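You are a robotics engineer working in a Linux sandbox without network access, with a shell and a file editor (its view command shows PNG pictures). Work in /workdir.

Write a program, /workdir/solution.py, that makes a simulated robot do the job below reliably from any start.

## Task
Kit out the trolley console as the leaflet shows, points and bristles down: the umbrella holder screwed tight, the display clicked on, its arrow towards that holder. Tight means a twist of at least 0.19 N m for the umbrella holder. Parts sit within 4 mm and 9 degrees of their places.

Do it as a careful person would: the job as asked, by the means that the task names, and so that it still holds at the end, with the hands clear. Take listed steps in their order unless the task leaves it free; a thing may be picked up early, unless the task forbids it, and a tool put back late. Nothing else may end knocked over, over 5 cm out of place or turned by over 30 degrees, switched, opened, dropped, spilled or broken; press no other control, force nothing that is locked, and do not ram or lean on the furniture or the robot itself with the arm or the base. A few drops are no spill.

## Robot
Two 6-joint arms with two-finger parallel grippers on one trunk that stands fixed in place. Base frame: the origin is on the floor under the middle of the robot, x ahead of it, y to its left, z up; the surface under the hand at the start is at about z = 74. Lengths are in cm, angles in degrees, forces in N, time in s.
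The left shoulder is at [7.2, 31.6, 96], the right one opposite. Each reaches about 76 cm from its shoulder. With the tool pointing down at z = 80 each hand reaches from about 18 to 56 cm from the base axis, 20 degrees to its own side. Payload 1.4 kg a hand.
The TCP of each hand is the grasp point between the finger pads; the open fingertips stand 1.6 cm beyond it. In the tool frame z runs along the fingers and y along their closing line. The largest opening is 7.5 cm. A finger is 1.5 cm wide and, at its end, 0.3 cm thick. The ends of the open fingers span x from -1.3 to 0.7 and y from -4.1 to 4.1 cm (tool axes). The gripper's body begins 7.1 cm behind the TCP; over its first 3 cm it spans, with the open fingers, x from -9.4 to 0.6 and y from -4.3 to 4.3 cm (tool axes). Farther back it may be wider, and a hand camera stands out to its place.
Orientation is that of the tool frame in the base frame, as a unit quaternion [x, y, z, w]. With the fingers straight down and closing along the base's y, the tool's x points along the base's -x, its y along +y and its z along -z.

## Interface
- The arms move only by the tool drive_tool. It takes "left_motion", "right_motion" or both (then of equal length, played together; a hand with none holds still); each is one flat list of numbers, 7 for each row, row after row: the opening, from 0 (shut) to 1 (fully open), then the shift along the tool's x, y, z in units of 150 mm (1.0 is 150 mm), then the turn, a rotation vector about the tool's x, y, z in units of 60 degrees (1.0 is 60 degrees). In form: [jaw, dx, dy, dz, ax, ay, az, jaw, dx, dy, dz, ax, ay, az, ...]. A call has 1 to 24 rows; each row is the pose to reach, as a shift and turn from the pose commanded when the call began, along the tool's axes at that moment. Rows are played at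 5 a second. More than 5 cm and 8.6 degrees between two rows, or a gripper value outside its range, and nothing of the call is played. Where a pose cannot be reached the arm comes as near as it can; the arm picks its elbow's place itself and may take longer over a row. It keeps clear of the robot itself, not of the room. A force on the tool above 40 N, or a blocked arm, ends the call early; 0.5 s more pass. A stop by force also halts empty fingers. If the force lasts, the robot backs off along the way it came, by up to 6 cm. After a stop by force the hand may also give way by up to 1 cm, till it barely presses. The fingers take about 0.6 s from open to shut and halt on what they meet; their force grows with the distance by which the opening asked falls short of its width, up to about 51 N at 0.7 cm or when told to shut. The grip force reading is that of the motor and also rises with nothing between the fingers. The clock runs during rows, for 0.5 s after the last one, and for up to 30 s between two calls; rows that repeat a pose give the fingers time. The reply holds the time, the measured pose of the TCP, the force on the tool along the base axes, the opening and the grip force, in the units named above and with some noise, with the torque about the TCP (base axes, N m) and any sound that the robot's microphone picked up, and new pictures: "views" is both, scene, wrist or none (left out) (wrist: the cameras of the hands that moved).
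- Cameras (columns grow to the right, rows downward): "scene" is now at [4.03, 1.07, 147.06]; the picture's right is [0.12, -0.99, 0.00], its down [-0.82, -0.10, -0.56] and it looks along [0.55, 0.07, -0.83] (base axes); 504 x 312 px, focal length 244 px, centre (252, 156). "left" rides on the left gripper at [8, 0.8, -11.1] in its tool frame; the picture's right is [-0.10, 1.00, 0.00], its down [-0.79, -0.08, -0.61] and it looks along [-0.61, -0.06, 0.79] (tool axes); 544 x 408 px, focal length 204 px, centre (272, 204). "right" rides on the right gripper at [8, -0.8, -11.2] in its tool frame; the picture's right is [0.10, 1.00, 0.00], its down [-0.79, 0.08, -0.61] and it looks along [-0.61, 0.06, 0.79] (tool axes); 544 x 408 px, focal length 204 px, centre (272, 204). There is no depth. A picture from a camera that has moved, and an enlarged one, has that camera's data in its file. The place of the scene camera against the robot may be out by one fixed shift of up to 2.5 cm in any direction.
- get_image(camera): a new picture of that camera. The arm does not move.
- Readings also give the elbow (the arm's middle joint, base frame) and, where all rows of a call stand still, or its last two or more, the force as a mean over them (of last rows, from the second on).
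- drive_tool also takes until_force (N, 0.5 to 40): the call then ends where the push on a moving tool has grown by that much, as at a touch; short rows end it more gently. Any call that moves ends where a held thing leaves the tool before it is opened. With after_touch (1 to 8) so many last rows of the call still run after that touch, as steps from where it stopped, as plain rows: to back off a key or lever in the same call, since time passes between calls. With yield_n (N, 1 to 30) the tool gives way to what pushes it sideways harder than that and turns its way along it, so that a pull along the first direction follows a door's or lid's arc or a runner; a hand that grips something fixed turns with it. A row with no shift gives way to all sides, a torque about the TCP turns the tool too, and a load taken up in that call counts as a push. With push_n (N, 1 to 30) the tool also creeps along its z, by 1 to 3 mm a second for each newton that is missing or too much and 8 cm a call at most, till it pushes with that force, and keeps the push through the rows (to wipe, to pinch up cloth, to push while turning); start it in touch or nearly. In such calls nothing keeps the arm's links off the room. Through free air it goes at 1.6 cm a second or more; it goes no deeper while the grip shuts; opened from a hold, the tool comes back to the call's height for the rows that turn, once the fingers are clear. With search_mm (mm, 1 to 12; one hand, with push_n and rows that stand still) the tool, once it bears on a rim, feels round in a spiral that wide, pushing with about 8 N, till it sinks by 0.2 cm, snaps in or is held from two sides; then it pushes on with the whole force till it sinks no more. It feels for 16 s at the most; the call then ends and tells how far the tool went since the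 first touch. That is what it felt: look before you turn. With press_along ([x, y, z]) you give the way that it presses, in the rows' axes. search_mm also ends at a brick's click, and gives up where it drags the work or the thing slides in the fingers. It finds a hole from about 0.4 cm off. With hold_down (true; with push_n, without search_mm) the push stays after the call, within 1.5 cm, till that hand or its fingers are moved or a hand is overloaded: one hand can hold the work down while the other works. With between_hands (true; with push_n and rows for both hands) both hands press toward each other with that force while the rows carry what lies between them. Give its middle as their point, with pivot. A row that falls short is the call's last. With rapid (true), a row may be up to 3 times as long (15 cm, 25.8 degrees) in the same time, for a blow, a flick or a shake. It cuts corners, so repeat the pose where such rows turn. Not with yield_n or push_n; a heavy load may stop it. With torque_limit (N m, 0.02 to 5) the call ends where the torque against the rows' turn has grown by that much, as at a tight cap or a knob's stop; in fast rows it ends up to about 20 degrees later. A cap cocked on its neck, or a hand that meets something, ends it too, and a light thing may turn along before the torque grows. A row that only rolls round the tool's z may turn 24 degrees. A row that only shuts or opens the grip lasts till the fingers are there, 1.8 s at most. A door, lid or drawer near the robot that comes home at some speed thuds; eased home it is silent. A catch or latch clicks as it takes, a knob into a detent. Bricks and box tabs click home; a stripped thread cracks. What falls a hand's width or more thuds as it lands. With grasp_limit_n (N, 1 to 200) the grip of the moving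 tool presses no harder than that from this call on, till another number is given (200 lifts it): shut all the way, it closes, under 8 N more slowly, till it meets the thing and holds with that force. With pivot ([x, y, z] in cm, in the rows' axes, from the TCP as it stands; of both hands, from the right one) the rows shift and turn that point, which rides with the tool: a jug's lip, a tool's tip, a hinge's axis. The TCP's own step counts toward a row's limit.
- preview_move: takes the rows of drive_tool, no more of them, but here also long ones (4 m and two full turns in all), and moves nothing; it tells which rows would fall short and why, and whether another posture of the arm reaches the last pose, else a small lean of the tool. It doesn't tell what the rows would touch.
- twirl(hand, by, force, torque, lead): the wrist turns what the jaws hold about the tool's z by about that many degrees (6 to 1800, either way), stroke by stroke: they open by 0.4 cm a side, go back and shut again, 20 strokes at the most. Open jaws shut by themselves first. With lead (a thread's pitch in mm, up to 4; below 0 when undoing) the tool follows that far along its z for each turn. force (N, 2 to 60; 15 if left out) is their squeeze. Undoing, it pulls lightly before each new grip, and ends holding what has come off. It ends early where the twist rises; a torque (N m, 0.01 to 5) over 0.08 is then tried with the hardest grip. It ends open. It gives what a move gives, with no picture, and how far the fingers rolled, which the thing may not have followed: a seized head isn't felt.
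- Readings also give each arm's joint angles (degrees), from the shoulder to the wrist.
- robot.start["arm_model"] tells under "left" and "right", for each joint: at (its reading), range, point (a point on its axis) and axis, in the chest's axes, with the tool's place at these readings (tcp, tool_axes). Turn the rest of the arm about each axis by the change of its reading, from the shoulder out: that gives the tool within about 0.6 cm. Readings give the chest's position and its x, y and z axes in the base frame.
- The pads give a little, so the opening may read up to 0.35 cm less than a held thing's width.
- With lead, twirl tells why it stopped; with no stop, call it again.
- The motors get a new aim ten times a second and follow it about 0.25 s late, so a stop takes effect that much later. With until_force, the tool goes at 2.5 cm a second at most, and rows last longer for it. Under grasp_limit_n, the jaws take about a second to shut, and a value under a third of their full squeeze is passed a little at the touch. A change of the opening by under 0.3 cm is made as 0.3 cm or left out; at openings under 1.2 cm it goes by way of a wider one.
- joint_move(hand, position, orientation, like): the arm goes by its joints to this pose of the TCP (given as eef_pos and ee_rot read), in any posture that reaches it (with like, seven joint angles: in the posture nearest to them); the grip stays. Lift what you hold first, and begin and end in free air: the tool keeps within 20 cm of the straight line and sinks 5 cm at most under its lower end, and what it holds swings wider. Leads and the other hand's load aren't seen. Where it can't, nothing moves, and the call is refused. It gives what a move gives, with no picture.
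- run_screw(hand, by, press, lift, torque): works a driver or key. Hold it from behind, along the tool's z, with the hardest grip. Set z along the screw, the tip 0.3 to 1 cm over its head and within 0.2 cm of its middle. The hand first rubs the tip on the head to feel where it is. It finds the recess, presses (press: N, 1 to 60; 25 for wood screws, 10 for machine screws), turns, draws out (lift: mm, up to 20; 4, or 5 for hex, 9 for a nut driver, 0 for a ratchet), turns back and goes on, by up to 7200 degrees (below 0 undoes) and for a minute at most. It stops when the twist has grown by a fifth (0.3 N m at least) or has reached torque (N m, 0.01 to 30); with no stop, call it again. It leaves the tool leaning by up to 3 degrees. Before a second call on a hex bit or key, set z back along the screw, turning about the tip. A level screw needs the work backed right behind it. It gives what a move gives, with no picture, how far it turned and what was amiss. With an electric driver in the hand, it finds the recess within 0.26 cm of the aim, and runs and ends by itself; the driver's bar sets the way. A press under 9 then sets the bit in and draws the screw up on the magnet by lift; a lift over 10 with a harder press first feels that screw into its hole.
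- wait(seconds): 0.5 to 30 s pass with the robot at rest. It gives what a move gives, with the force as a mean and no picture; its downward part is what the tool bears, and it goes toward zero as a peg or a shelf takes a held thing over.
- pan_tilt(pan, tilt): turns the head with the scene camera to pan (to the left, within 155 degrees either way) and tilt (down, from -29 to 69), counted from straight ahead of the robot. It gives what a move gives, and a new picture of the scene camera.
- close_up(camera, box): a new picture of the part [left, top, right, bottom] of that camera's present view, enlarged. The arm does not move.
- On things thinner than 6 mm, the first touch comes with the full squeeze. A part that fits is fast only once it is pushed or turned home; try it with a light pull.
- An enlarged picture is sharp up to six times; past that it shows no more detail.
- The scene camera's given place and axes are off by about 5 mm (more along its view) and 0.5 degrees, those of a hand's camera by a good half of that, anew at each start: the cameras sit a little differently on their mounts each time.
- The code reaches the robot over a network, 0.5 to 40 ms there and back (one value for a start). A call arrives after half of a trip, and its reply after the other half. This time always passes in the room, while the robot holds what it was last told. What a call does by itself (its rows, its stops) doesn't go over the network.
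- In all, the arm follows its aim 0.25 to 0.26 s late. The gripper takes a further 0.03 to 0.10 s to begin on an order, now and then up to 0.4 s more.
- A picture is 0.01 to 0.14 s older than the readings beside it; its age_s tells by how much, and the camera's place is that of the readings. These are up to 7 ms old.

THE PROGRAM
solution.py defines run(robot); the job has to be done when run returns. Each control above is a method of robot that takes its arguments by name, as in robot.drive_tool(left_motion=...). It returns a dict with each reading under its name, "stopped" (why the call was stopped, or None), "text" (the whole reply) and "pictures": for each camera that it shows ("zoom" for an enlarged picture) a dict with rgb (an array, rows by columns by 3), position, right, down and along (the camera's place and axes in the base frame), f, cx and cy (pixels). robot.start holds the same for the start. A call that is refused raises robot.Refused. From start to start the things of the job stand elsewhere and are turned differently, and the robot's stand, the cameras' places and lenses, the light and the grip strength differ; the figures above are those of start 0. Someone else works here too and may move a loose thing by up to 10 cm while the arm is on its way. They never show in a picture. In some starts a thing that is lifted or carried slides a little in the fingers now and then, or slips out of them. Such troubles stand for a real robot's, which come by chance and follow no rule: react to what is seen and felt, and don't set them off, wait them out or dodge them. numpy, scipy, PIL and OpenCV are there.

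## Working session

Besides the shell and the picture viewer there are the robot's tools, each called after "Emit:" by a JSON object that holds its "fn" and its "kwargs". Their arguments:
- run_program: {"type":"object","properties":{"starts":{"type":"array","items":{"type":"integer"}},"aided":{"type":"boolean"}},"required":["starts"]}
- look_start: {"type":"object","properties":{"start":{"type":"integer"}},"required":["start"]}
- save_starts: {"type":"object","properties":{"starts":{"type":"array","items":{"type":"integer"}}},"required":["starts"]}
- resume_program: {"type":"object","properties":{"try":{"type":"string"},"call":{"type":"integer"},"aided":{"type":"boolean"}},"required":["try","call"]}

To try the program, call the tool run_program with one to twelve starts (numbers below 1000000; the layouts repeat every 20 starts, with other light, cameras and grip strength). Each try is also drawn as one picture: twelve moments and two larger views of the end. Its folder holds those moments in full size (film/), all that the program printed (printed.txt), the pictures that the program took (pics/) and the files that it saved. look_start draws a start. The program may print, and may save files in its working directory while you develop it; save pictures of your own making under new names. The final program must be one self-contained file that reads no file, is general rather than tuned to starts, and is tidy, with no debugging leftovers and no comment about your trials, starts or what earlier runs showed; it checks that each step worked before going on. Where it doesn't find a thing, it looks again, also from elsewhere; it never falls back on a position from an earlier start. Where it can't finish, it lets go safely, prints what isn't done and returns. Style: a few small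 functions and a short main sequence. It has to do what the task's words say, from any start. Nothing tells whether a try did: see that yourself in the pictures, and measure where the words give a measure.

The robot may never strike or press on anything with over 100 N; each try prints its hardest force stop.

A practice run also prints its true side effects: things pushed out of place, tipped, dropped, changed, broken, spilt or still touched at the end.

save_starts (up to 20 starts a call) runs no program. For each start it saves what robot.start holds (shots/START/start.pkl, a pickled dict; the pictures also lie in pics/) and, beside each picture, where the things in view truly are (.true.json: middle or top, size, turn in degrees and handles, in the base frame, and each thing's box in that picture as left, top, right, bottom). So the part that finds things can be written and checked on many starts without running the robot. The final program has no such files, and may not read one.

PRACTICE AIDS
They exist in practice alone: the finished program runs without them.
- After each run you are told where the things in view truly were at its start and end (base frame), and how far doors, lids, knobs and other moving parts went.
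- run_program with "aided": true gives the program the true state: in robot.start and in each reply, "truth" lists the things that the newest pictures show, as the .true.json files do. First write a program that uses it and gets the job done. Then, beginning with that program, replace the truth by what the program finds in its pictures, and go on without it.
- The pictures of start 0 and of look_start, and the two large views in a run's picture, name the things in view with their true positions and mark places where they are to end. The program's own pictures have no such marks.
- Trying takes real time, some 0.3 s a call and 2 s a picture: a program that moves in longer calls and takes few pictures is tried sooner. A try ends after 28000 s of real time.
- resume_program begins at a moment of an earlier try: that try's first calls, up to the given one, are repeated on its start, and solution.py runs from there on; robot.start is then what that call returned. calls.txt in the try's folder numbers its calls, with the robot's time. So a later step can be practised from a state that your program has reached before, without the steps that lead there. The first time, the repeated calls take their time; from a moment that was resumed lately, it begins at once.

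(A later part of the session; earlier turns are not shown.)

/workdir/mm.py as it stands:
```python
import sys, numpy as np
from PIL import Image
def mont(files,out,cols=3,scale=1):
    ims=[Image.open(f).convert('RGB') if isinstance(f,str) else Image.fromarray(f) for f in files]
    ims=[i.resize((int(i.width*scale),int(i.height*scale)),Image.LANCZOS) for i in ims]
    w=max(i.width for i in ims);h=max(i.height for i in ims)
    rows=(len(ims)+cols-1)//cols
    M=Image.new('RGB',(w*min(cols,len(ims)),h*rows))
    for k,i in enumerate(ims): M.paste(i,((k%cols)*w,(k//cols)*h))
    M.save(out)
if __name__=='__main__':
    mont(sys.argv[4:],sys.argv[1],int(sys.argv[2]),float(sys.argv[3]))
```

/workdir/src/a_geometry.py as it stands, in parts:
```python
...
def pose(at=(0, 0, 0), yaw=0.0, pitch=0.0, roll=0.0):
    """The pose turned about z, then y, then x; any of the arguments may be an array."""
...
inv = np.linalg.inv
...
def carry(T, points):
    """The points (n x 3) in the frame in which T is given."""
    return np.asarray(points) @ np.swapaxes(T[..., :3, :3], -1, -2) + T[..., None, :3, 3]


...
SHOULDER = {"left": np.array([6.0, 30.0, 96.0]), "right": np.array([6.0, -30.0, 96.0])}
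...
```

Emit:
{"fn": "run_program", "kwargs": {"starts": [0,1,2,3,4,5,6,7,8,9], "aided": true}}

```text
start 0: the program ran to its end; ended at 41 s after 64 calls; force stops 0; side effects: none; picture: runs/006_start0/film.png
truly, at the start (base frame, cm): trolley console middle [54.5, 10.0, 76.4], turned -90.0 degrees; match ball middle [55.8, 34.0, 78.0], turned -166.0 degrees; match ball middle [52.8, 46.1, 78.0], turned -116.0 degrees; match ball middle [54.3, 40.0, 78.0], turned -66.0 degrees; long tee middle [36.4, 42.4, 77.9], turned -76.0 degrees; long tee middle [38.5, 33.9, 77.9], turned -76.0 degrees; long tee middle [39.5, 29.6, 77.9], turned -76.0 degrees; long tee middle [41.8, 39.2, 77.9], turned -76.0 degrees; short tee middle [37.4, 38.2, 77.1], turned -76.0 degrees; short tee middle [40.8, 43.5, 77.1], turned -76.0 degrees; score pencil middle [42.8, 35.0, 78.9], turned -76.0 degrees; marker pen middle [43.9, 30.7, 79.2], turned -76.0 degrees; marker chip middle [48.7, 34.1, 76.4], turned -76.0 degrees; marker chip middle [46.6, 42.9, 76.4], turned -76.0 degrees; pitch fork middle [39.9, -20.0, 78.2], turned -62.0 degrees; groove cleaner middle [42.2, -24.5, 78.9], turned -62.0 degrees
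truly, at the end (base frame, cm): trolley console middle [54.5, 10.0, 76.4], turned -90.0 degrees; match ball middle [55.8, 34.0, 78.0], turned -166.0 degrees; match ball middle [52.8, 46.1, 78.0], turned -116.0 degrees; match ball middle [54.3, 40.0, 78.0], turned -66.0 degrees; long tee middle [36.4, 42.4, 77.9], turned -76.0 degrees; long tee middle [38.5, 33.9, 77.9], turned -76.0 degrees; long tee middle [39.5, 29.6, 77.9], turned -76.0 degrees; long tee middle [41.8, 39.2, 77.9], turned -76.0 degrees; short tee middle [37.4, 38.2, 77.1], turned -76.0 degrees; short tee middle [40.8, 43.5, 77.1], turned -76.0 degrees; score pencil middle [42.8, 35.0, 78.9], turned -76.0 degrees; marker pen middle [43.9, 30.7, 79.2], turned -76.0 degrees; marker chip middle [48.7, 34.1, 76.4], turned -76.0 degrees; marker chip middle [46.6, 42.9, 76.4], turned -76.0 degrees; pitch fork middle [39.9, -20.0, 78.2], turned -62.0 degrees; groove cleaner middle [42.2, -24.5, 78.9], turned -62.0 degrees

start 1: the program ran to its end; ended at 40 s after 64 calls; force stops 0; side effects: none; picture: runs/006_start1/film.png
truly, at the start (base frame, cm): trolley console middle [59.0, 1.9, 76.4], turned -156.0 degrees; match ball middle [61.3, 26.7, 78.0], turned 177.0 degrees; match ball middle [61.9, 39.1, 78.0], turned -133.0 degrees; match ball middle [61.6, 32.9, 78.0], turned -83.0 degrees; long tee middle [45.1, 40.2, 77.9], turned -93.0 degrees; long tee middle [44.7, 31.4, 77.9], turned -93.0 degrees; long tee middle [44.5, 27.0, 77.9], turned -93.0 degrees; long tee middle [49.4, 35.6, 77.9], turned -93.0 degrees; short tee middle [44.9, 35.8, 77.1], turned -93.0 degrees; short tee middle [49.6, 40.0, 77.1], turned -93.0 degrees; score pencil middle [49.2, 31.3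, 78.9], turned -93.0 degrees; marker pen middle [49.0, 26.8, 79.2], turned -93.0 degrees; marker chip middle [54.6, 28.7, 76.4], turned -93.0 degrees; marker chip middle [55.0, 37.7, 76.4], turned -93.0 degrees; pitch fork middle [45.6, -22.3, 78.2], turned -88.0 degrees; groove cleaner middle [45.7, -27.3, 78.9], turned -88.0 degrees
truly, at the end (base frame, cm): trolley console middle [59.0, 1.9, 76.4], turned -156.0 degrees; match ball middle [61.3, 26.7, 78.0], turned 177.0 degrees; match ball middle [61.9, 39.1, 78.0], turned -133.0 degrees; match ball middle [61.6, 32.9, 78.0], turned -83.0 degrees; long tee middle [45.1, 40.2, 77.9], turned -93.0 degrees; long tee middle [44.7, 31.4, 77.9], turned -93.0 degrees; long tee middle [44.5, 27.0, 77.9], turned -93.0 degrees; long tee middle [49.4, 35.6, 77.9], turned -93.0 degrees; short tee middle [44.9, 35.8, 77.1], turned -93.0 degrees; short tee middle [49.6, 40.0, 77.1], turned -93.0 degrees; score pencil middle [49.2, 31.3, 78.9], turned -93.0 degrees; marker pen middle [49.0, 26.8, 79.2], turned -93.0 degrees; marker chip middle [54.6, 28.7, 76.4], turned -93.0 degrees; marker chip middle [55.0, 37.7, 76.4], turned -93.0 degrees; pitch fork middle [45.6, -22.3, 78.2], turned -88.0 degrees; groove cleaner middle [45.7, -27.3, 78.9], turned -88.0 degrees

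start 2: the program ran to its end; ended at 43 s after 64 calls; force stops 0; side effects: none; picture: runs/006_start2/film.png
truly, at the start (base frame, cm): trolley console middle [44.1, 1.9, 76.4], turned 9.0 degrees; match ball middle [49.2, 19.9, 78.0], turned 176.0 degrees; match ball middle [50.1, 32.3, 78.0], turned -134.0 degrees; match ball middle [49.6, 26.1, 78.0], turned -84.0 degrees; long tee middle [33.4, 33.9, 77.9], turned -94.0 degrees; long tee middle [32.7, 25.2, 77.9], turned -94.0 degrees; long tee middle [32.4, 20.8, 77.9], turned -94.0 degrees; long tee middle [37.5, 29.2, 77.9], turned -94.0 degrees; short tee middle [33.0, 29.6, 77.1], turned -94.0 degrees; short tee middle [37.9, 33.6, 77.1], turned -94.0 degrees; score pencil middle [37.1, 24.9, 78.9], turned -94.0 degrees; marker pen middle [36.9, 20.4, 79.2], turned -94.0 degrees; marker chip middle [42.5, 22.2, 76.4], turned -94.0 degrees; marker chip middle [43.2, 31.2, 76.4], turned -94.0 degrees; pitch fork middle [38.6, -20.1, 78.2], turned -113.0 degrees; groove cleaner middle [36.6, -24.6, 78.9], turned -113.0 degrees
truly, at the end (base frame, cm): trolley console middle [44.1, 1.9, 76.4], turned 9.0 degrees; match ball middle [49.2, 19.9, 78.0], turned 176.0 degrees; match ball middle [50.1, 32.3, 78.0], turned -134.0 degrees; match ball middle [49.6, 26.1, 78.0], turned -84.0 degrees; long tee middle [33.4, 33.9, 77.9], turned -94.0 degrees; long tee middle [37.5, 29.2, 77.9], turned -94.0 degrees; short tee middle [33.0, 29.6, 77.1], turned -94.0 degrees; short tee middle [37.9, 33.6, 77.1], turned -94.0 degrees; score pencil middle [37.1, 24.9, 78.9], turned -94.0 degrees; marker pen middle [36.9, 20.4, 79.2], turned -94.0 degrees; marker chip middle [42.5, 22.2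, 76.4], turned -94.0 degrees; marker chip middle [43.2, 31.2, 76.4], turned -94.0 degrees; pitch fork middle [38.6, -20.1, 78.2], turned -113.0 degrees; groove cleaner middle [36.6, -24.6, 78.9], turned -113.0 degrees; laser finder middle [48.7, -25.7, 81.5], turned -113.0 degrees; score card middle [52.3, -35.6, 79.9], turned -113.0 degrees

start 3: the program ran to its end; ended at 39 s after 64 calls; force stops 0; side effects: none; picture: runs/006_start3/film.png
truly, at the start (base frame, cm): trolley console middle [64.1, -7.3, 76.4], turned -162.0 degrees; match ball middle [61.0, 12.2, 78.0], turned 172.0 degrees; match ball middle [62.7, 24.5, 78.0], turned -138.0 degrees; match ball middle [61.9, 18.3, 78.0], turned -88.0 degrees; long tee middle [46.1, 27.1, 77.9], turned -98.0 degrees; long tee middle [44.9, 18.4, 77.9], turned -98.0 degrees; long tee middle [44.3, 14.0, 77.9], turned -98.0 degrees; long tee middle [49.9, 22.1, 77.9], turned -98.0 degrees; short tee middle [45.5, 22.7, 77.1], turned -98.0 degrees; short tee middle [50.5, 26.5, 77.1], turned -98.0 degrees; score pencil middle [49.3, 17.9, 78.9], turned -98.0 degrees; marker pen middle [48.8, 13.4, 79.2], turned -98.0 degrees; marker chip middle [54.5, 14.8, 76.4], turned -98.0 degrees; marker chip middle [55.7, 23.7, 76.4], turned -98.0 degrees; pitch fork middle [47.4, -31.9, 78.2], turned -81.0 degrees; groove cleaner middle [48.1, -36.9, 78.9], turned -81.0 degrees
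truly, at the end (base frame, cm): trolley console middle [64.1, -7.3, 76.4], turned -162.0 degrees; match ball middle [61.0, 12.2, 78.0], turned 172.0 degrees; match ball middle [62.7, 24.5, 78.0], turned -138.0 degrees; match ball middle [61.9, 18.3, 78.0], turned -88.0 degrees; long tee middle [49.9, 22.1, 77.9], turned -98.0 degrees; short tee middle [50.5, 26.5, 77.1], turned -98.0 degrees; score pencil middle [49.3, 17.9, 78.9], turned -98.0 degrees; marker pen middle [48.8, 13.4, 79.2], turned -98.0 degrees; marker chip middle [54.5, 14.8, 76.4], turned -98.0 degrees; marker chip middle [55.7, 23.7, 76.4], turned -98.0 degrees; pitch fork middle [47.4, -31.9, 78.2], turned -81.0 degrees; groove cleaner middle [48.1, -36.9, 78.9], turned -81.0 degrees; laser finder middle [59.0, -31.3, 81.5], turned -81.0 degrees; score card middle [67.3, -37.7, 79.9], turned -81.0 degrees; distance display middle [50.1, -42.6, 77.2], turned -81.0 degrees; umbrella holder middle [57.3, -41.4, 81.1], turned -81.0 degrees

start 4: the program ran to its end; ended at 39 s after 64 calls; force stops 0; side effects: none; picture: runs/006_start4/film.png
truly, at the start (base frame, cm): trolley console middle [60.4, -5.0, 76.4], turned -166.0 degrees; match ball middle [64.7, 14.8, 78.0], turned -178.0 degrees; match ball middle [64.3, 27.2, 78.0], turned -128.0 degrees; match ball middle [64.5, 21.0, 78.0], turned -78.0 degrees; long tee middle [47.5, 27.0, 77.9], turned -88.0 degrees; long tee middle [47.8, 18.2, 77.9], turned -88.0 degrees; long tee middle [48.0, 13.8, 77.9], turned -88.0 degrees; long tee middle [52.1, 22.8, 77.9], turned -88.0 degrees; short tee middle [47.6, 22.6, 77.1], turned -88.0 degrees; short tee middle [52.0, 27.2, 77.1], turned -88.0 degrees; score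 pencil middle [52.2, 18.5, 78.9], turned -88.0 degrees; marker pen middle [52.5, 14.0, 79.2], turned -88.0 degrees; marker chip middle [57.9, 16.4, 76.4], turned -88.0 degrees; marker chip middle [57.5, 25.4, 76.4], turned -88.0 degrees; pitch fork middle [38.3, -25.4, 78.2], turned -89.0 degrees; groove cleaner middle [38.3, -30.4, 78.9], turned -89.0 degrees
truly, at the end (base frame, cm): trolley console middle [60.4, -5.0, 76.4], turned -166.0 degrees; match ball middle [64.7, 14.8, 78.0], turned -178.0 degrees; match ball middle [64.3, 27.2, 78.0], turned -128.0 degrees; match ball middle [64.5, 21.0, 78.0], turned -78.0 degrees; long tee middle [47.5, 27.0, 77.9], turned -88.0 degrees; long tee middle [47.8, 18.2, 77.9], turned -88.0 degrees; long tee middle [48.0, 13.8, 77.9], turned -88.0 degrees; long tee middle [52.1, 22.8, 77.9], turned -88.0 degrees; short tee middle [47.6, 22.6, 77.1], turned -88.0 degrees; short tee middle [52.0, 27.2, 77.1], turned -88.0 degrees; score pencil middle [52.2, 18.5, 78.9], turned -88.0 degrees; marker pen middle [52.5, 14.0, 79.2], turned -88.0 degrees; marker chip middle [57.9, 16.4, 76.4], turned -88.0 degrees; marker chip middle [57.5, 25.4, 76.4], turned -88.0 degrees; pitch fork middle [38.3, -25.4, 78.2], turned -89.0 degrees; groove cleaner middle [38.3, -30.4, 78.9], turned -89.0 degrees

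start 5: the program ran to its end; ended at 39 s after 64 calls; force stops 0; side effects: none; picture: runs/006_start5/film.png
truly, at the start (base frame, cm): trolley console middle [52.0, -3.8, 76.4], turned -5.0 degrees; match ball middle [62.9, 12.9, 78.0], turned 173.0 degrees; match ball middle [64.3, 25.2, 78.0], turned -137.0 degrees; match ball middle [63.6, 19.1, 78.0], turned -87.0 degrees; long tee middle [47.7, 27.6, 77.9], turned -97.0 degrees; long tee middle [46.7, 18.9, 77.9], turned -97.0 degrees; long tee middle [46.1, 14.5, 77.9], turned -97.0 degrees; short tee middle [47.2, 23.2, 77.1], turned -97.0 degrees; short tee middle [52.2, 27.1, 77.1], turned -97.0 degrees; score pencil middle [51.1, 18.4, 78.9], turned -97.0 degrees; marker pen middle [50.6, 14.0, 79.2], turned -97.0 degrees; marker chip middle [57.4, 24.4, 76.4], turned -97.0 degrees; pitch fork middle [38.5, -21.8, 78.2], turned -103.0 degrees; groove cleaner middle [37.3, -26.6, 78.9], turned -103.0 degrees; laser finder middle [49.4, -25.7, 81.5], turned -103.0 degrees; score card middle [54.6, -34.8, 79.9], turned -103.0 degrees
truly, at the end (base frame, cm): trolley console middle [52.0, -3.8, 76.4], turned -5.0 degrees; match ball middle [62.9, 12.9, 78.0], turned 173.0 degrees; match ball middle [64.3, 25.2, 78.0], turned -137.0 degrees; match ball middle [63.6, 19.1, 78.0], turned -87.0 degrees; long tee middle [46.7, 18.9, 77.9], turned -97.0 degrees; long tee middle [46.1, 14.5, 77.9], turned -97.0 degrees; long tee middle [51.6, 22.7, 77.9], turned -97.0 degrees; short tee middle [47.2, 23.2, 77.1], turned -97.0 degrees; short tee middle [52.2, 27.1, 77.1], turned -97.0 degrees; score pencil middle [51.1, 18.4, 78.9], turned -97.0 degrees; marker pen middle [50.6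, 14.0, 79.2], turned -97.0 degrees; marker chip middle [56.3, 15.5, 76.4], turned -97.0 degrees; marker chip middle [57.4, 24.4, 76.4], turned -97.0 degrees; pitch fork middle [38.5, -21.8, 78.2], turned -103.0 degrees; groove cleaner middle [37.3, -26.6, 78.9], turned -103.0 degrees; laser finder middle [49.4, -25.7, 81.5], turned -103.0 degrees

start 6: the program ran to its end; ended at 37 s after 64 calls; force stops 0; side effects: none; picture: runs/006_start6/film.png
truly, at the start (base frame, cm): trolley console middle [64.2, -3.8, 76.4], turned 95.0 degrees; match ball middle [53.9, 19.6, 78.0], turned 147.0 degrees; match ball middle [60.6, 30.0, 78.0], turned -163.0 degrees; match ball middle [57.2, 24.8, 78.0], turned -113.0 degrees; long tee middle [46.7, 39.5, 77.9], turned -123.0 degrees; long tee middle [42.0, 32.1, 77.9], turned -123.0 degrees; long tee middle [39.6, 28.4, 77.9], turned -123.0 degrees; short tee middle [50.5, 37.0, 77.1], turned -123.0 degrees; score pencil middle [45.7, 29.8, 78.9], turned -123.0 degrees; marker pen middle [43.3, 25.9, 79.2], turned -123.0 degrees; marker chip middle [49.1, 24.8, 76.4], turned -123.0 degrees; marker chip middle [54.0, 32.3, 76.4], turned -123.0 degrees; groove cleaner middle [54.6, -29.2, 78.9], turned -108.0 degrees; laser finder middle [66.8, -29.2, 81.5], turned -108.0 degrees; score card middle [71.2, -38.7, 79.9], turned -108.0 degrees; distance display middle [53.7, -35.2, 77.2], turned -108.0 degrees
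truly, at the end (base frame, cm): trolley console middle [64.2, -3.8, 76.4], turned 95.0 degrees; match ball middle [53.9, 19.6, 78.0], turned 147.0 degrees; match ball middle [60.6, 30.0, 78.0], turned -163.0 degrees; match ball middle [57.2, 24.8, 78.0], turned -113.0 degrees; long tee middle [46.7, 39.5, 77.9], turned -123.0 degrees; long tee middle [42.0, 32.1, 77.9], turned -123.0 degrees; long tee middle [39.6, 28.4, 77.9], turned -123.0 degrees; long tee middle [48.1, 33.3, 77.9], turned -123.0 degrees; short tee middle [44.4, 35.8, 77.1], turned -123.0 degrees; short tee middle [50.5, 37.0, 77.1], turned -123.0 degrees; score pencil middle [45.7, 29.8, 78.9], turned -123.0 degrees; marker pen middle [43.3, 25.9, 79.2], turned -123.0 degrees; marker chip middle [49.1, 24.8, 76.4], turned -123.0 degrees; marker chip middle [54.0, 32.3, 76.4], turned -123.0 degrees; pitch fork middle [56.2, -24.5, 78.2], turned -108.0 degrees; groove cleaner middle [54.6, -29.2, 78.9], turned -108.0 degrees

start 7: the program ran to its end; ended at 39 s after 64 calls; force stops 0; side effects: none; picture: runs/006_start7/film.png
truly, at the start (base frame, cm): trolley console middle [60.7, -6.4, 76.4], turned 104.0 degrees; match ball middle [56.9, 17.0, 78.0], turned 180.0 degrees; match ball middle [57.0, 29.4, 78.0], turned -130.0 degrees; match ball middle [57.0, 23.2, 78.0], turned -80.0 degrees; long tee middle [40.2, 29.8, 77.9], turned -90.0 degrees; long tee middle [40.2, 21.0, 77.9], turned -90.0 degrees; long tee middle [40.1, 16.6, 77.9], turned -90.0 degrees; long tee middle [44.7, 25.4, 77.9], turned -90.0 degrees; short tee middle [40.2, 25.4, 77.1], turned -90.0 degrees; short tee middle [44.7, 29.8, 77.1], turned -90.0 degrees; score pencil middle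 [44.6, 21.1, 78.9], turned -90.0 degrees; marker pen middle [44.6, 16.6, 79.2], turned -90.0 degrees; marker chip middle [50.2, 18.8, 76.4], turned -90.0 degrees; marker chip middle [50.2, 27.8, 76.4], turned -90.0 degrees; pitch fork middle [54.0, -29.7, 78.2], turned -115.0 degrees; groove cleaner middle [51.8, -34.2, 78.9], turned -115.0 degrees
truly, at the end (base frame, cm): trolley console middle [60.7, -6.4, 76.4], turned 104.0 degrees; match ball middle [56.9, 17.0, 78.0], turned 180.0 degrees; match ball middle [57.0, 29.4, 78.0], turned -130.0 degrees; match ball middle [57.0, 23.2, 78.0], turned -80.0 degrees; long tee middle [40.2, 29.8, 77.9], turned -90.0 degrees; long tee middle [40.2, 21.0, 77.9], turned -90.0 degrees; long tee middle [40.1, 16.6, 77.9], turned -90.0 degrees; long tee middle [44.7, 25.4, 77.9], turned -90.0 degrees; short tee middle [40.2, 25.4, 77.1], turned -90.0 degrees; short tee middle [44.7, 29.8, 77.1], turned -90.0 degrees; score pencil middle [44.6, 21.1, 78.9], turned -90.0 degrees; marker pen middle [44.6, 16.6, 79.2], turned -90.0 degrees; marker chip middle [50.2, 18.8, 76.4], turned -90.0 degrees; marker chip middle [50.2, 27.8, 76.4], turned -90.0 degrees; pitch fork middle [54.0, -29.7, 78.2], turned -115.0 degrees; groove cleaner middle [51.8, -34.2, 78.9], turned -115.0 degrees

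start 8: the program ran to its end; ended at 39 s after 64 calls; force stops 0; side effects: none; picture: runs/006_start8/film.png
truly, at the start (base frame, cm): trolley console middle [52.7, 2.4, 76.4], turned -87.0 degrees; match ball middle [55.5, 25.3, 78.0], turned 179.0 degrees; match ball middle [55.7, 37.7, 78.0], turned -131.0 degrees; match ball middle [55.6, 31.5, 78.0], turned -81.0 degrees; long tee middle [38.9, 38.4, 77.9], turned -91.0 degrees; long tee middle [38.8, 29.6, 77.9], turned -91.0 degrees; long tee middle [38.7, 25.2, 77.9], turned -91.0 degrees; long tee middle [43.3, 33.9, 77.9], turned -91.0 degrees; short tee middle [38.8, 34.0, 77.1], turned -91.0 degrees; short tee middle [43.4, 38.3, 77.1], turned -91.0 degrees; score pencil middle [43.2, 29.6, 78.9], turned -91.0 degrees; marker pen middle [43.2, 25.1, 79.2], turned -91.0 degrees; marker chip middle [48.7, 27.2, 76.4], turned -91.0 degrees; marker chip middle [48.9, 36.2, 76.4], turned -91.0 degrees; pitch fork middle [35.1, -25.7, 78.2], turned -67.0 degrees; groove cleaner middle [37.0, -30.3, 78.9], turned -67.0 degrees
truly, at the end (base frame, cm): trolley console middle [52.7, 2.4, 76.4], turned -87.0 degrees; match ball middle [55.5, 25.3, 78.0], turned 179.0 degrees; match ball middle [55.7, 37.7, 78.0], turned -131.0 degrees; match ball middle [55.6, 31.5, 78.0], turned -81.0 degrees; long tee middle [38.9, 38.4, 77.9], turned -91.0 degrees; long tee middle [38.8, 29.6, 77.9], turned -91.0 degrees; long tee middle [38.7, 25.2, 77.9], turned -91.0 degrees; long tee middle [43.3, 33.9, 77.9], turned -91.0 degrees; short tee middle [38.8, 34.0, 77.1], turned -91.0 degrees; short tee middle [43.4, 38.3, 77.1], turned -91.0 degrees; score pencil middle [43.2, 29.6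, 78.9], turned -91.0 degrees; marker pen middle [43.2, 25.1, 79.2], turned -91.0 degrees; marker chip middle [48.7, 27.2, 76.4], turned -91.0 degrees; marker chip middle [48.9, 36.2, 76.4], turned -91.0 degrees; pitch fork middle [35.1, -25.7, 78.2], turned -67.0 degrees; groove cleaner middle [37.0, -30.3, 78.9], turned -67.0 degrees

start 9: the program ran to its end; ended at 38 s after 64 calls; force stops 0; side effects: none; picture: runs/006_start9/film.png
truly, at the start (base frame, cm): trolley console middle [60.2, -2.2, 76.4], turned 90.0 degrees; match ball middle [59.5, 19.7, 78.0], turned 151.0 degrees; match ball middle [65.6, 30.5, 78.0], turned -159.0 degrees; match ball middle [62.6, 25.1, 78.0], turned -109.0 degrees; long tee middle [51.2, 39.1, 77.9], turned -119.0 degrees; long tee middle [46.8, 31.4, 77.9], turned -119.0 degrees; long tee middle [44.7, 27.6, 77.9], turned -119.0 degrees; long tee middle [52.9, 33.1, 77.9], turned -119.0 degrees; short tee middle [49.0, 35.3, 77.1], turned -119.0 degrees; short tee middle [55.1, 36.9, 77.1], turned -119.0 degrees; score pencil middle [50.7, 29.3, 78.9], turned -119.0 degrees; marker pen middle [48.6, 25.4, 79.2], turned -119.0 degrees; pitch fork middle [40.2, -30.1, 78.2], turned -73.0 degrees; groove cleaner middle [41.6, -34.9, 78.9], turned -73.0 degrees; laser finder middle [51.6, -28.0, 81.5], turned -73.0 degrees; score card middle [60.6, -33.2, 79.9], turned -73.0 degrees
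truly, at the end (base frame, cm): trolley console middle [60.2, -2.2, 76.4], turned 90.0 degrees; match ball middle [59.5, 19.7, 78.0], turned 151.0 degrees; match ball middle [65.6, 30.5, 78.0], turned -159.0 degrees; match ball middle [62.6, 25.1, 78.0], turned -109.0 degrees; long tee middle [51.2, 39.1, 77.9], turned -119.0 degrees; long tee middle [46.8, 31.4, 77.9], turned -119.0 degrees; long tee middle [44.7, 27.6, 77.9], turned -119.0 degrees; long tee middle [52.9, 33.1, 77.9], turned -119.0 degrees; short tee middle [49.0, 35.3, 77.1], turned -119.0 degrees; short tee middle [55.1, 36.9, 77.1], turned -119.0 degrees; score pencil middle [50.7, 29.3, 78.9], turned -119.0 degrees; marker pen middle [48.6, 25.4, 79.2], turned -119.0 degrees; marker chip middle [54.5, 24.6, 76.4], turned -119.0 degrees; marker chip middle [58.9, 32.4, 76.4], turned -119.0 degrees; pitch fork middle [40.2, -30.1, 78.2], turned -73.0 degrees; groove cleaner middle [41.6, -34.9, 78.9], turned -73.0 degrees
```

```bash
cd /workdir; cat > t2.py <<'E'
exec(open('src/a_geometry.py').read())
import pickle, collections
from mm import mont
np.set_printoptions(precision=2,suppress=True,linewidth=160)
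def rect(p,T,w,h,z,s=40):
    X,Y=np.meshgrid((np.arange(int(w*s))+.5)/s-w/2,h/2-(np.arange(int(h*s))+.5)/s)
    P=carry(T,np.stack([X,Y,X*0+z],-1).reshape(-1,3))-p['position']
    u=(P@p['right']/(P@p['along'])*p['f']+p['cx']-.5).reshape(X.shape);v=(P@p['down']/(P@p['along'])*p['f']+p['cy']-.5).reshape(X.shape)
    return cv2.remap(p['rgb'],u.astype('f'),v.astype('f'),cv2.INTER_CUBIC)
if __name__=='__main__':
  ims=[]
  loc=collections.defaultdict(list)
  for s in range(10):
    B,log=pickle.load(open(f'runs/006_start{s}/log.pkl','rb'))
    im=rect(log[0][1]['pictures']['scene'],pose([55,0,74],-90),150,90,0,4)
    for x in range(10,100,10): cv2.line(im,(0,(100-x)*4),(600,(100-x)*4),(0,0,255) if x!=30 else (255,0,0))
    cv2.line(im,(300,0),(300,360),(0,0,255))
    for sd in SHOULDER: cv2.circle(im,(int(300-SHOULDER[sd][1]*4),94*4),50*4,(0,255,0))
    ims.append(im)
    th={(t['name'],tuple(t['centre'])):t for n,r in log for t in r['truth']}
    for b in ('tee block','gear block'):
        for k,t in th.items():
            if k[0]==b:
                T=pose([*t['centre'][:2],74],t['yaw'])
                for k2,t2 in th.items():
                    v=carry(inv(T),[t2['centre']])[0]
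                    if abs(v[0])<9.5 and abs(v[1])<12: loc[(b,k2[0],tuple(np.round(v[:2]/2.2+.13)))].append([*v,t2['yaw']-t['yaw'],*t2['size']])
    if s==0: print({k[0] for k in th})
  for k,v in sorted(loc.items()): print(k[:2],len(v),np.mean(v,0))
  mont(ims,'pics/a.png',3)
  B,log=pickle.load(open(f'runs/006_start2/log.pkl','rb'))
  mont([r['pictures'][n.split()[0]]['rgb'] for n,r in log[10:18]+log[-4:]],'pics/b.png',3,1.1)
E
python3 t2.py
```

```text
{'long tee', 'marker chip', 'groove cleaner', 'match ball', 'score pencil', 'pitch fork', 'short tee', 'marker pen', 'trolley console'}
('gear block', 'distance display') 1 [ 5.42 -7.84  3.2   0.    4.4   4.4   1.7 ]
('gear block', 'gear block') 1 [ 0.   0.   1.2  0.  19.  24.   2.4]
('gear block', 'groove cleaner') 1 [-0.55 -8.75  4.9   0.    1.8   1.8   9.1 ]
('gear block', 'laser finder') 1 [-4.31  2.85  7.5   0.    7.2   3.8  10.2 ]
('gear block', 'pitch fork') 1 [-5.56 -8.66  4.2   0.    2.2   0.9   7.6 ]
('gear block', 'score card') 1 [ 3.4   9.97  5.9   0.   10.    0.2  11.  ]
('gear block', 'umbrella holder') 1 [ 5.4  -0.46  7.1   0.    3.8   3.8   9.5 ]
('tee block', 'long tee') 1 [-6.6 -9.   3.9  0.   1.1  1.1  7. ]
('tee block', 'long tee') 1 [-2.2 -4.5  3.9  0.   1.1  1.1  7. ]
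('tee block', 'long tee') 1 [ 2.2 -9.   3.9  0.   1.1  1.1  7. ]
('tee block', 'long tee') 1 [ 6.6 -9.1  3.9  0.   1.1  1.1  7. ]
('tee block', 'marker chip') 1 [-4.6  1.   2.4  0.   4.   4.   0.3]
('tee block', 'marker chip') 1 [4.4 1.  2.4 0.  4.  4.  0.3]
('tee block', 'marker pen') 1 [ 6.6 -4.6  5.2  0.   1.4  1.4  9.6]
('tee block', 'match ball') 1 [ -6.2   7.8   4.  -40.    4.3   4.3   4.3]
('tee block', 'match ball') 1 [ 0.   7.8  4.  10.   4.3  4.3  4.3]
('tee block', 'match ball') 1 [  6.2   7.7   4.  270.    4.3   4.3   4.3]
('tee block', 'score pencil') 1 [ 2.1 -4.6  4.9  0.   0.7  0.7  8.9]
('tee block', 'short tee') 1 [-6.6 -4.5  3.1  0.   1.1  1.1  5.4]
('tee block', 'short tee') 1 [-2.2 -9.   3.1  0.   1.1  1.1  5.4]
('tee block', 'tee block') 1 [ 0.   0.   1.2  0.  19.  24.   2.4]
```

View /workdir/pics/a.png

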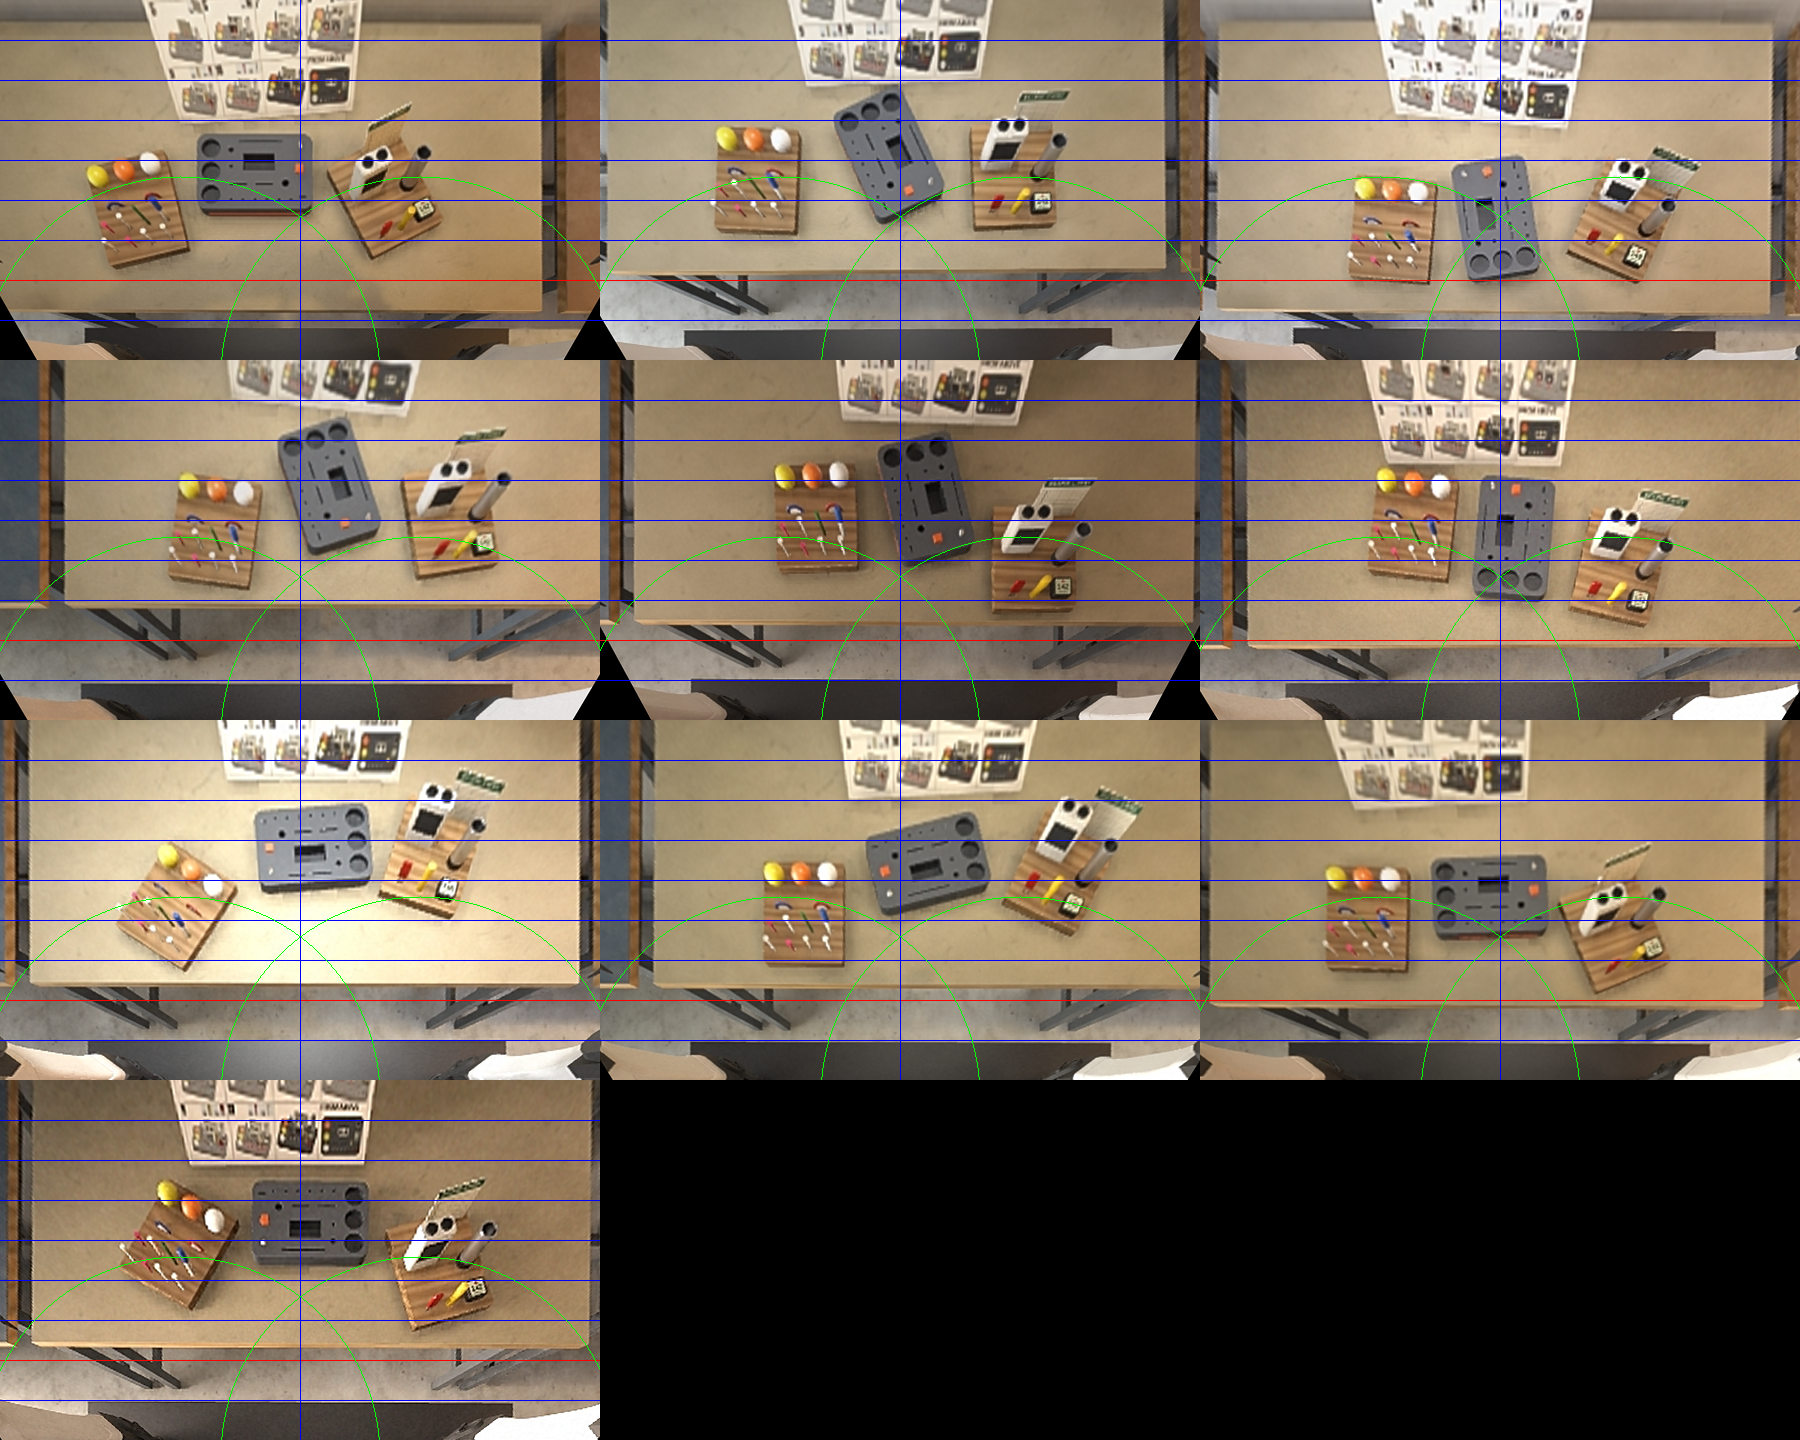

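View /workdir/pics/b.png

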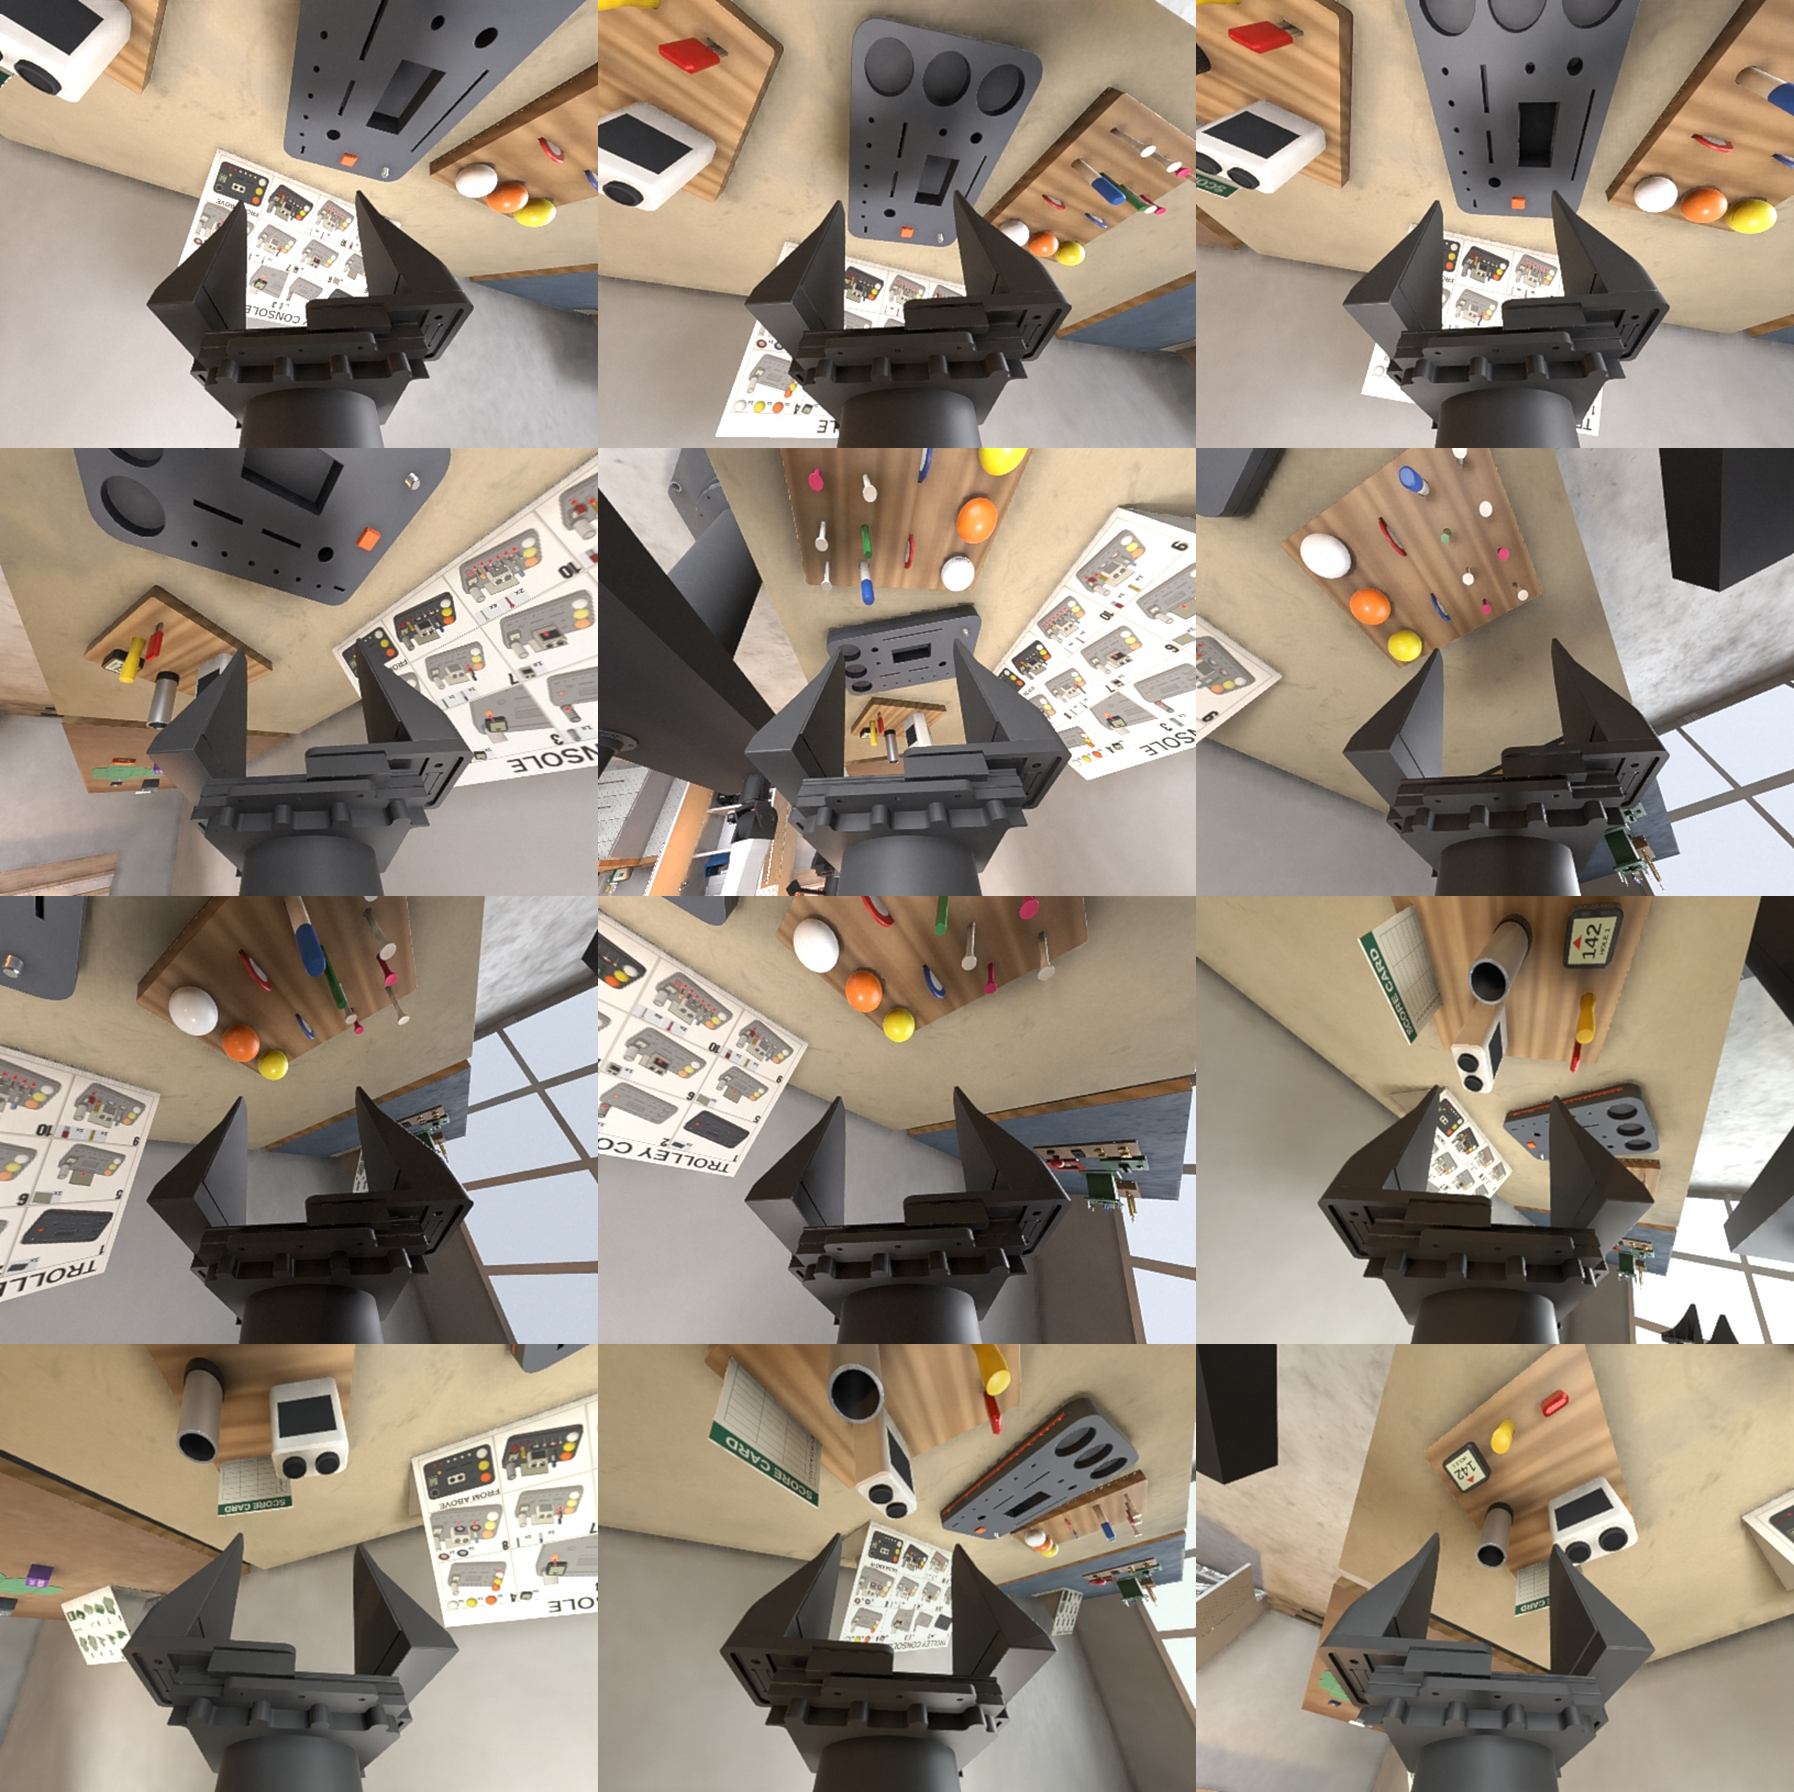

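```bash
cd /workdir; cat > t3.py <<'E'
from t2 import *
from scipy import ndimage as ni
B,log=pickle.load(open(f'runs/006_start0/log.pkl','rb'))
p=log[1][1]['pictures']['zoom']
im=rect(p,B['console'],32,22,3.5,50)
for x in range(-16,17): cv2.line(im,((x+16)*50,0),((x+16)*50,1100),(0,255,0) if x%5 else (255,255,0))
for y in range(-11,12): cv2.line(im,(0,(11-y)*50),(1600,(11-y)*50),(0,255,0) if y%5 else (255,255,0))
mont([im],'pics/a.png')
E
python3 t3.py
```

```text
(no output)
```

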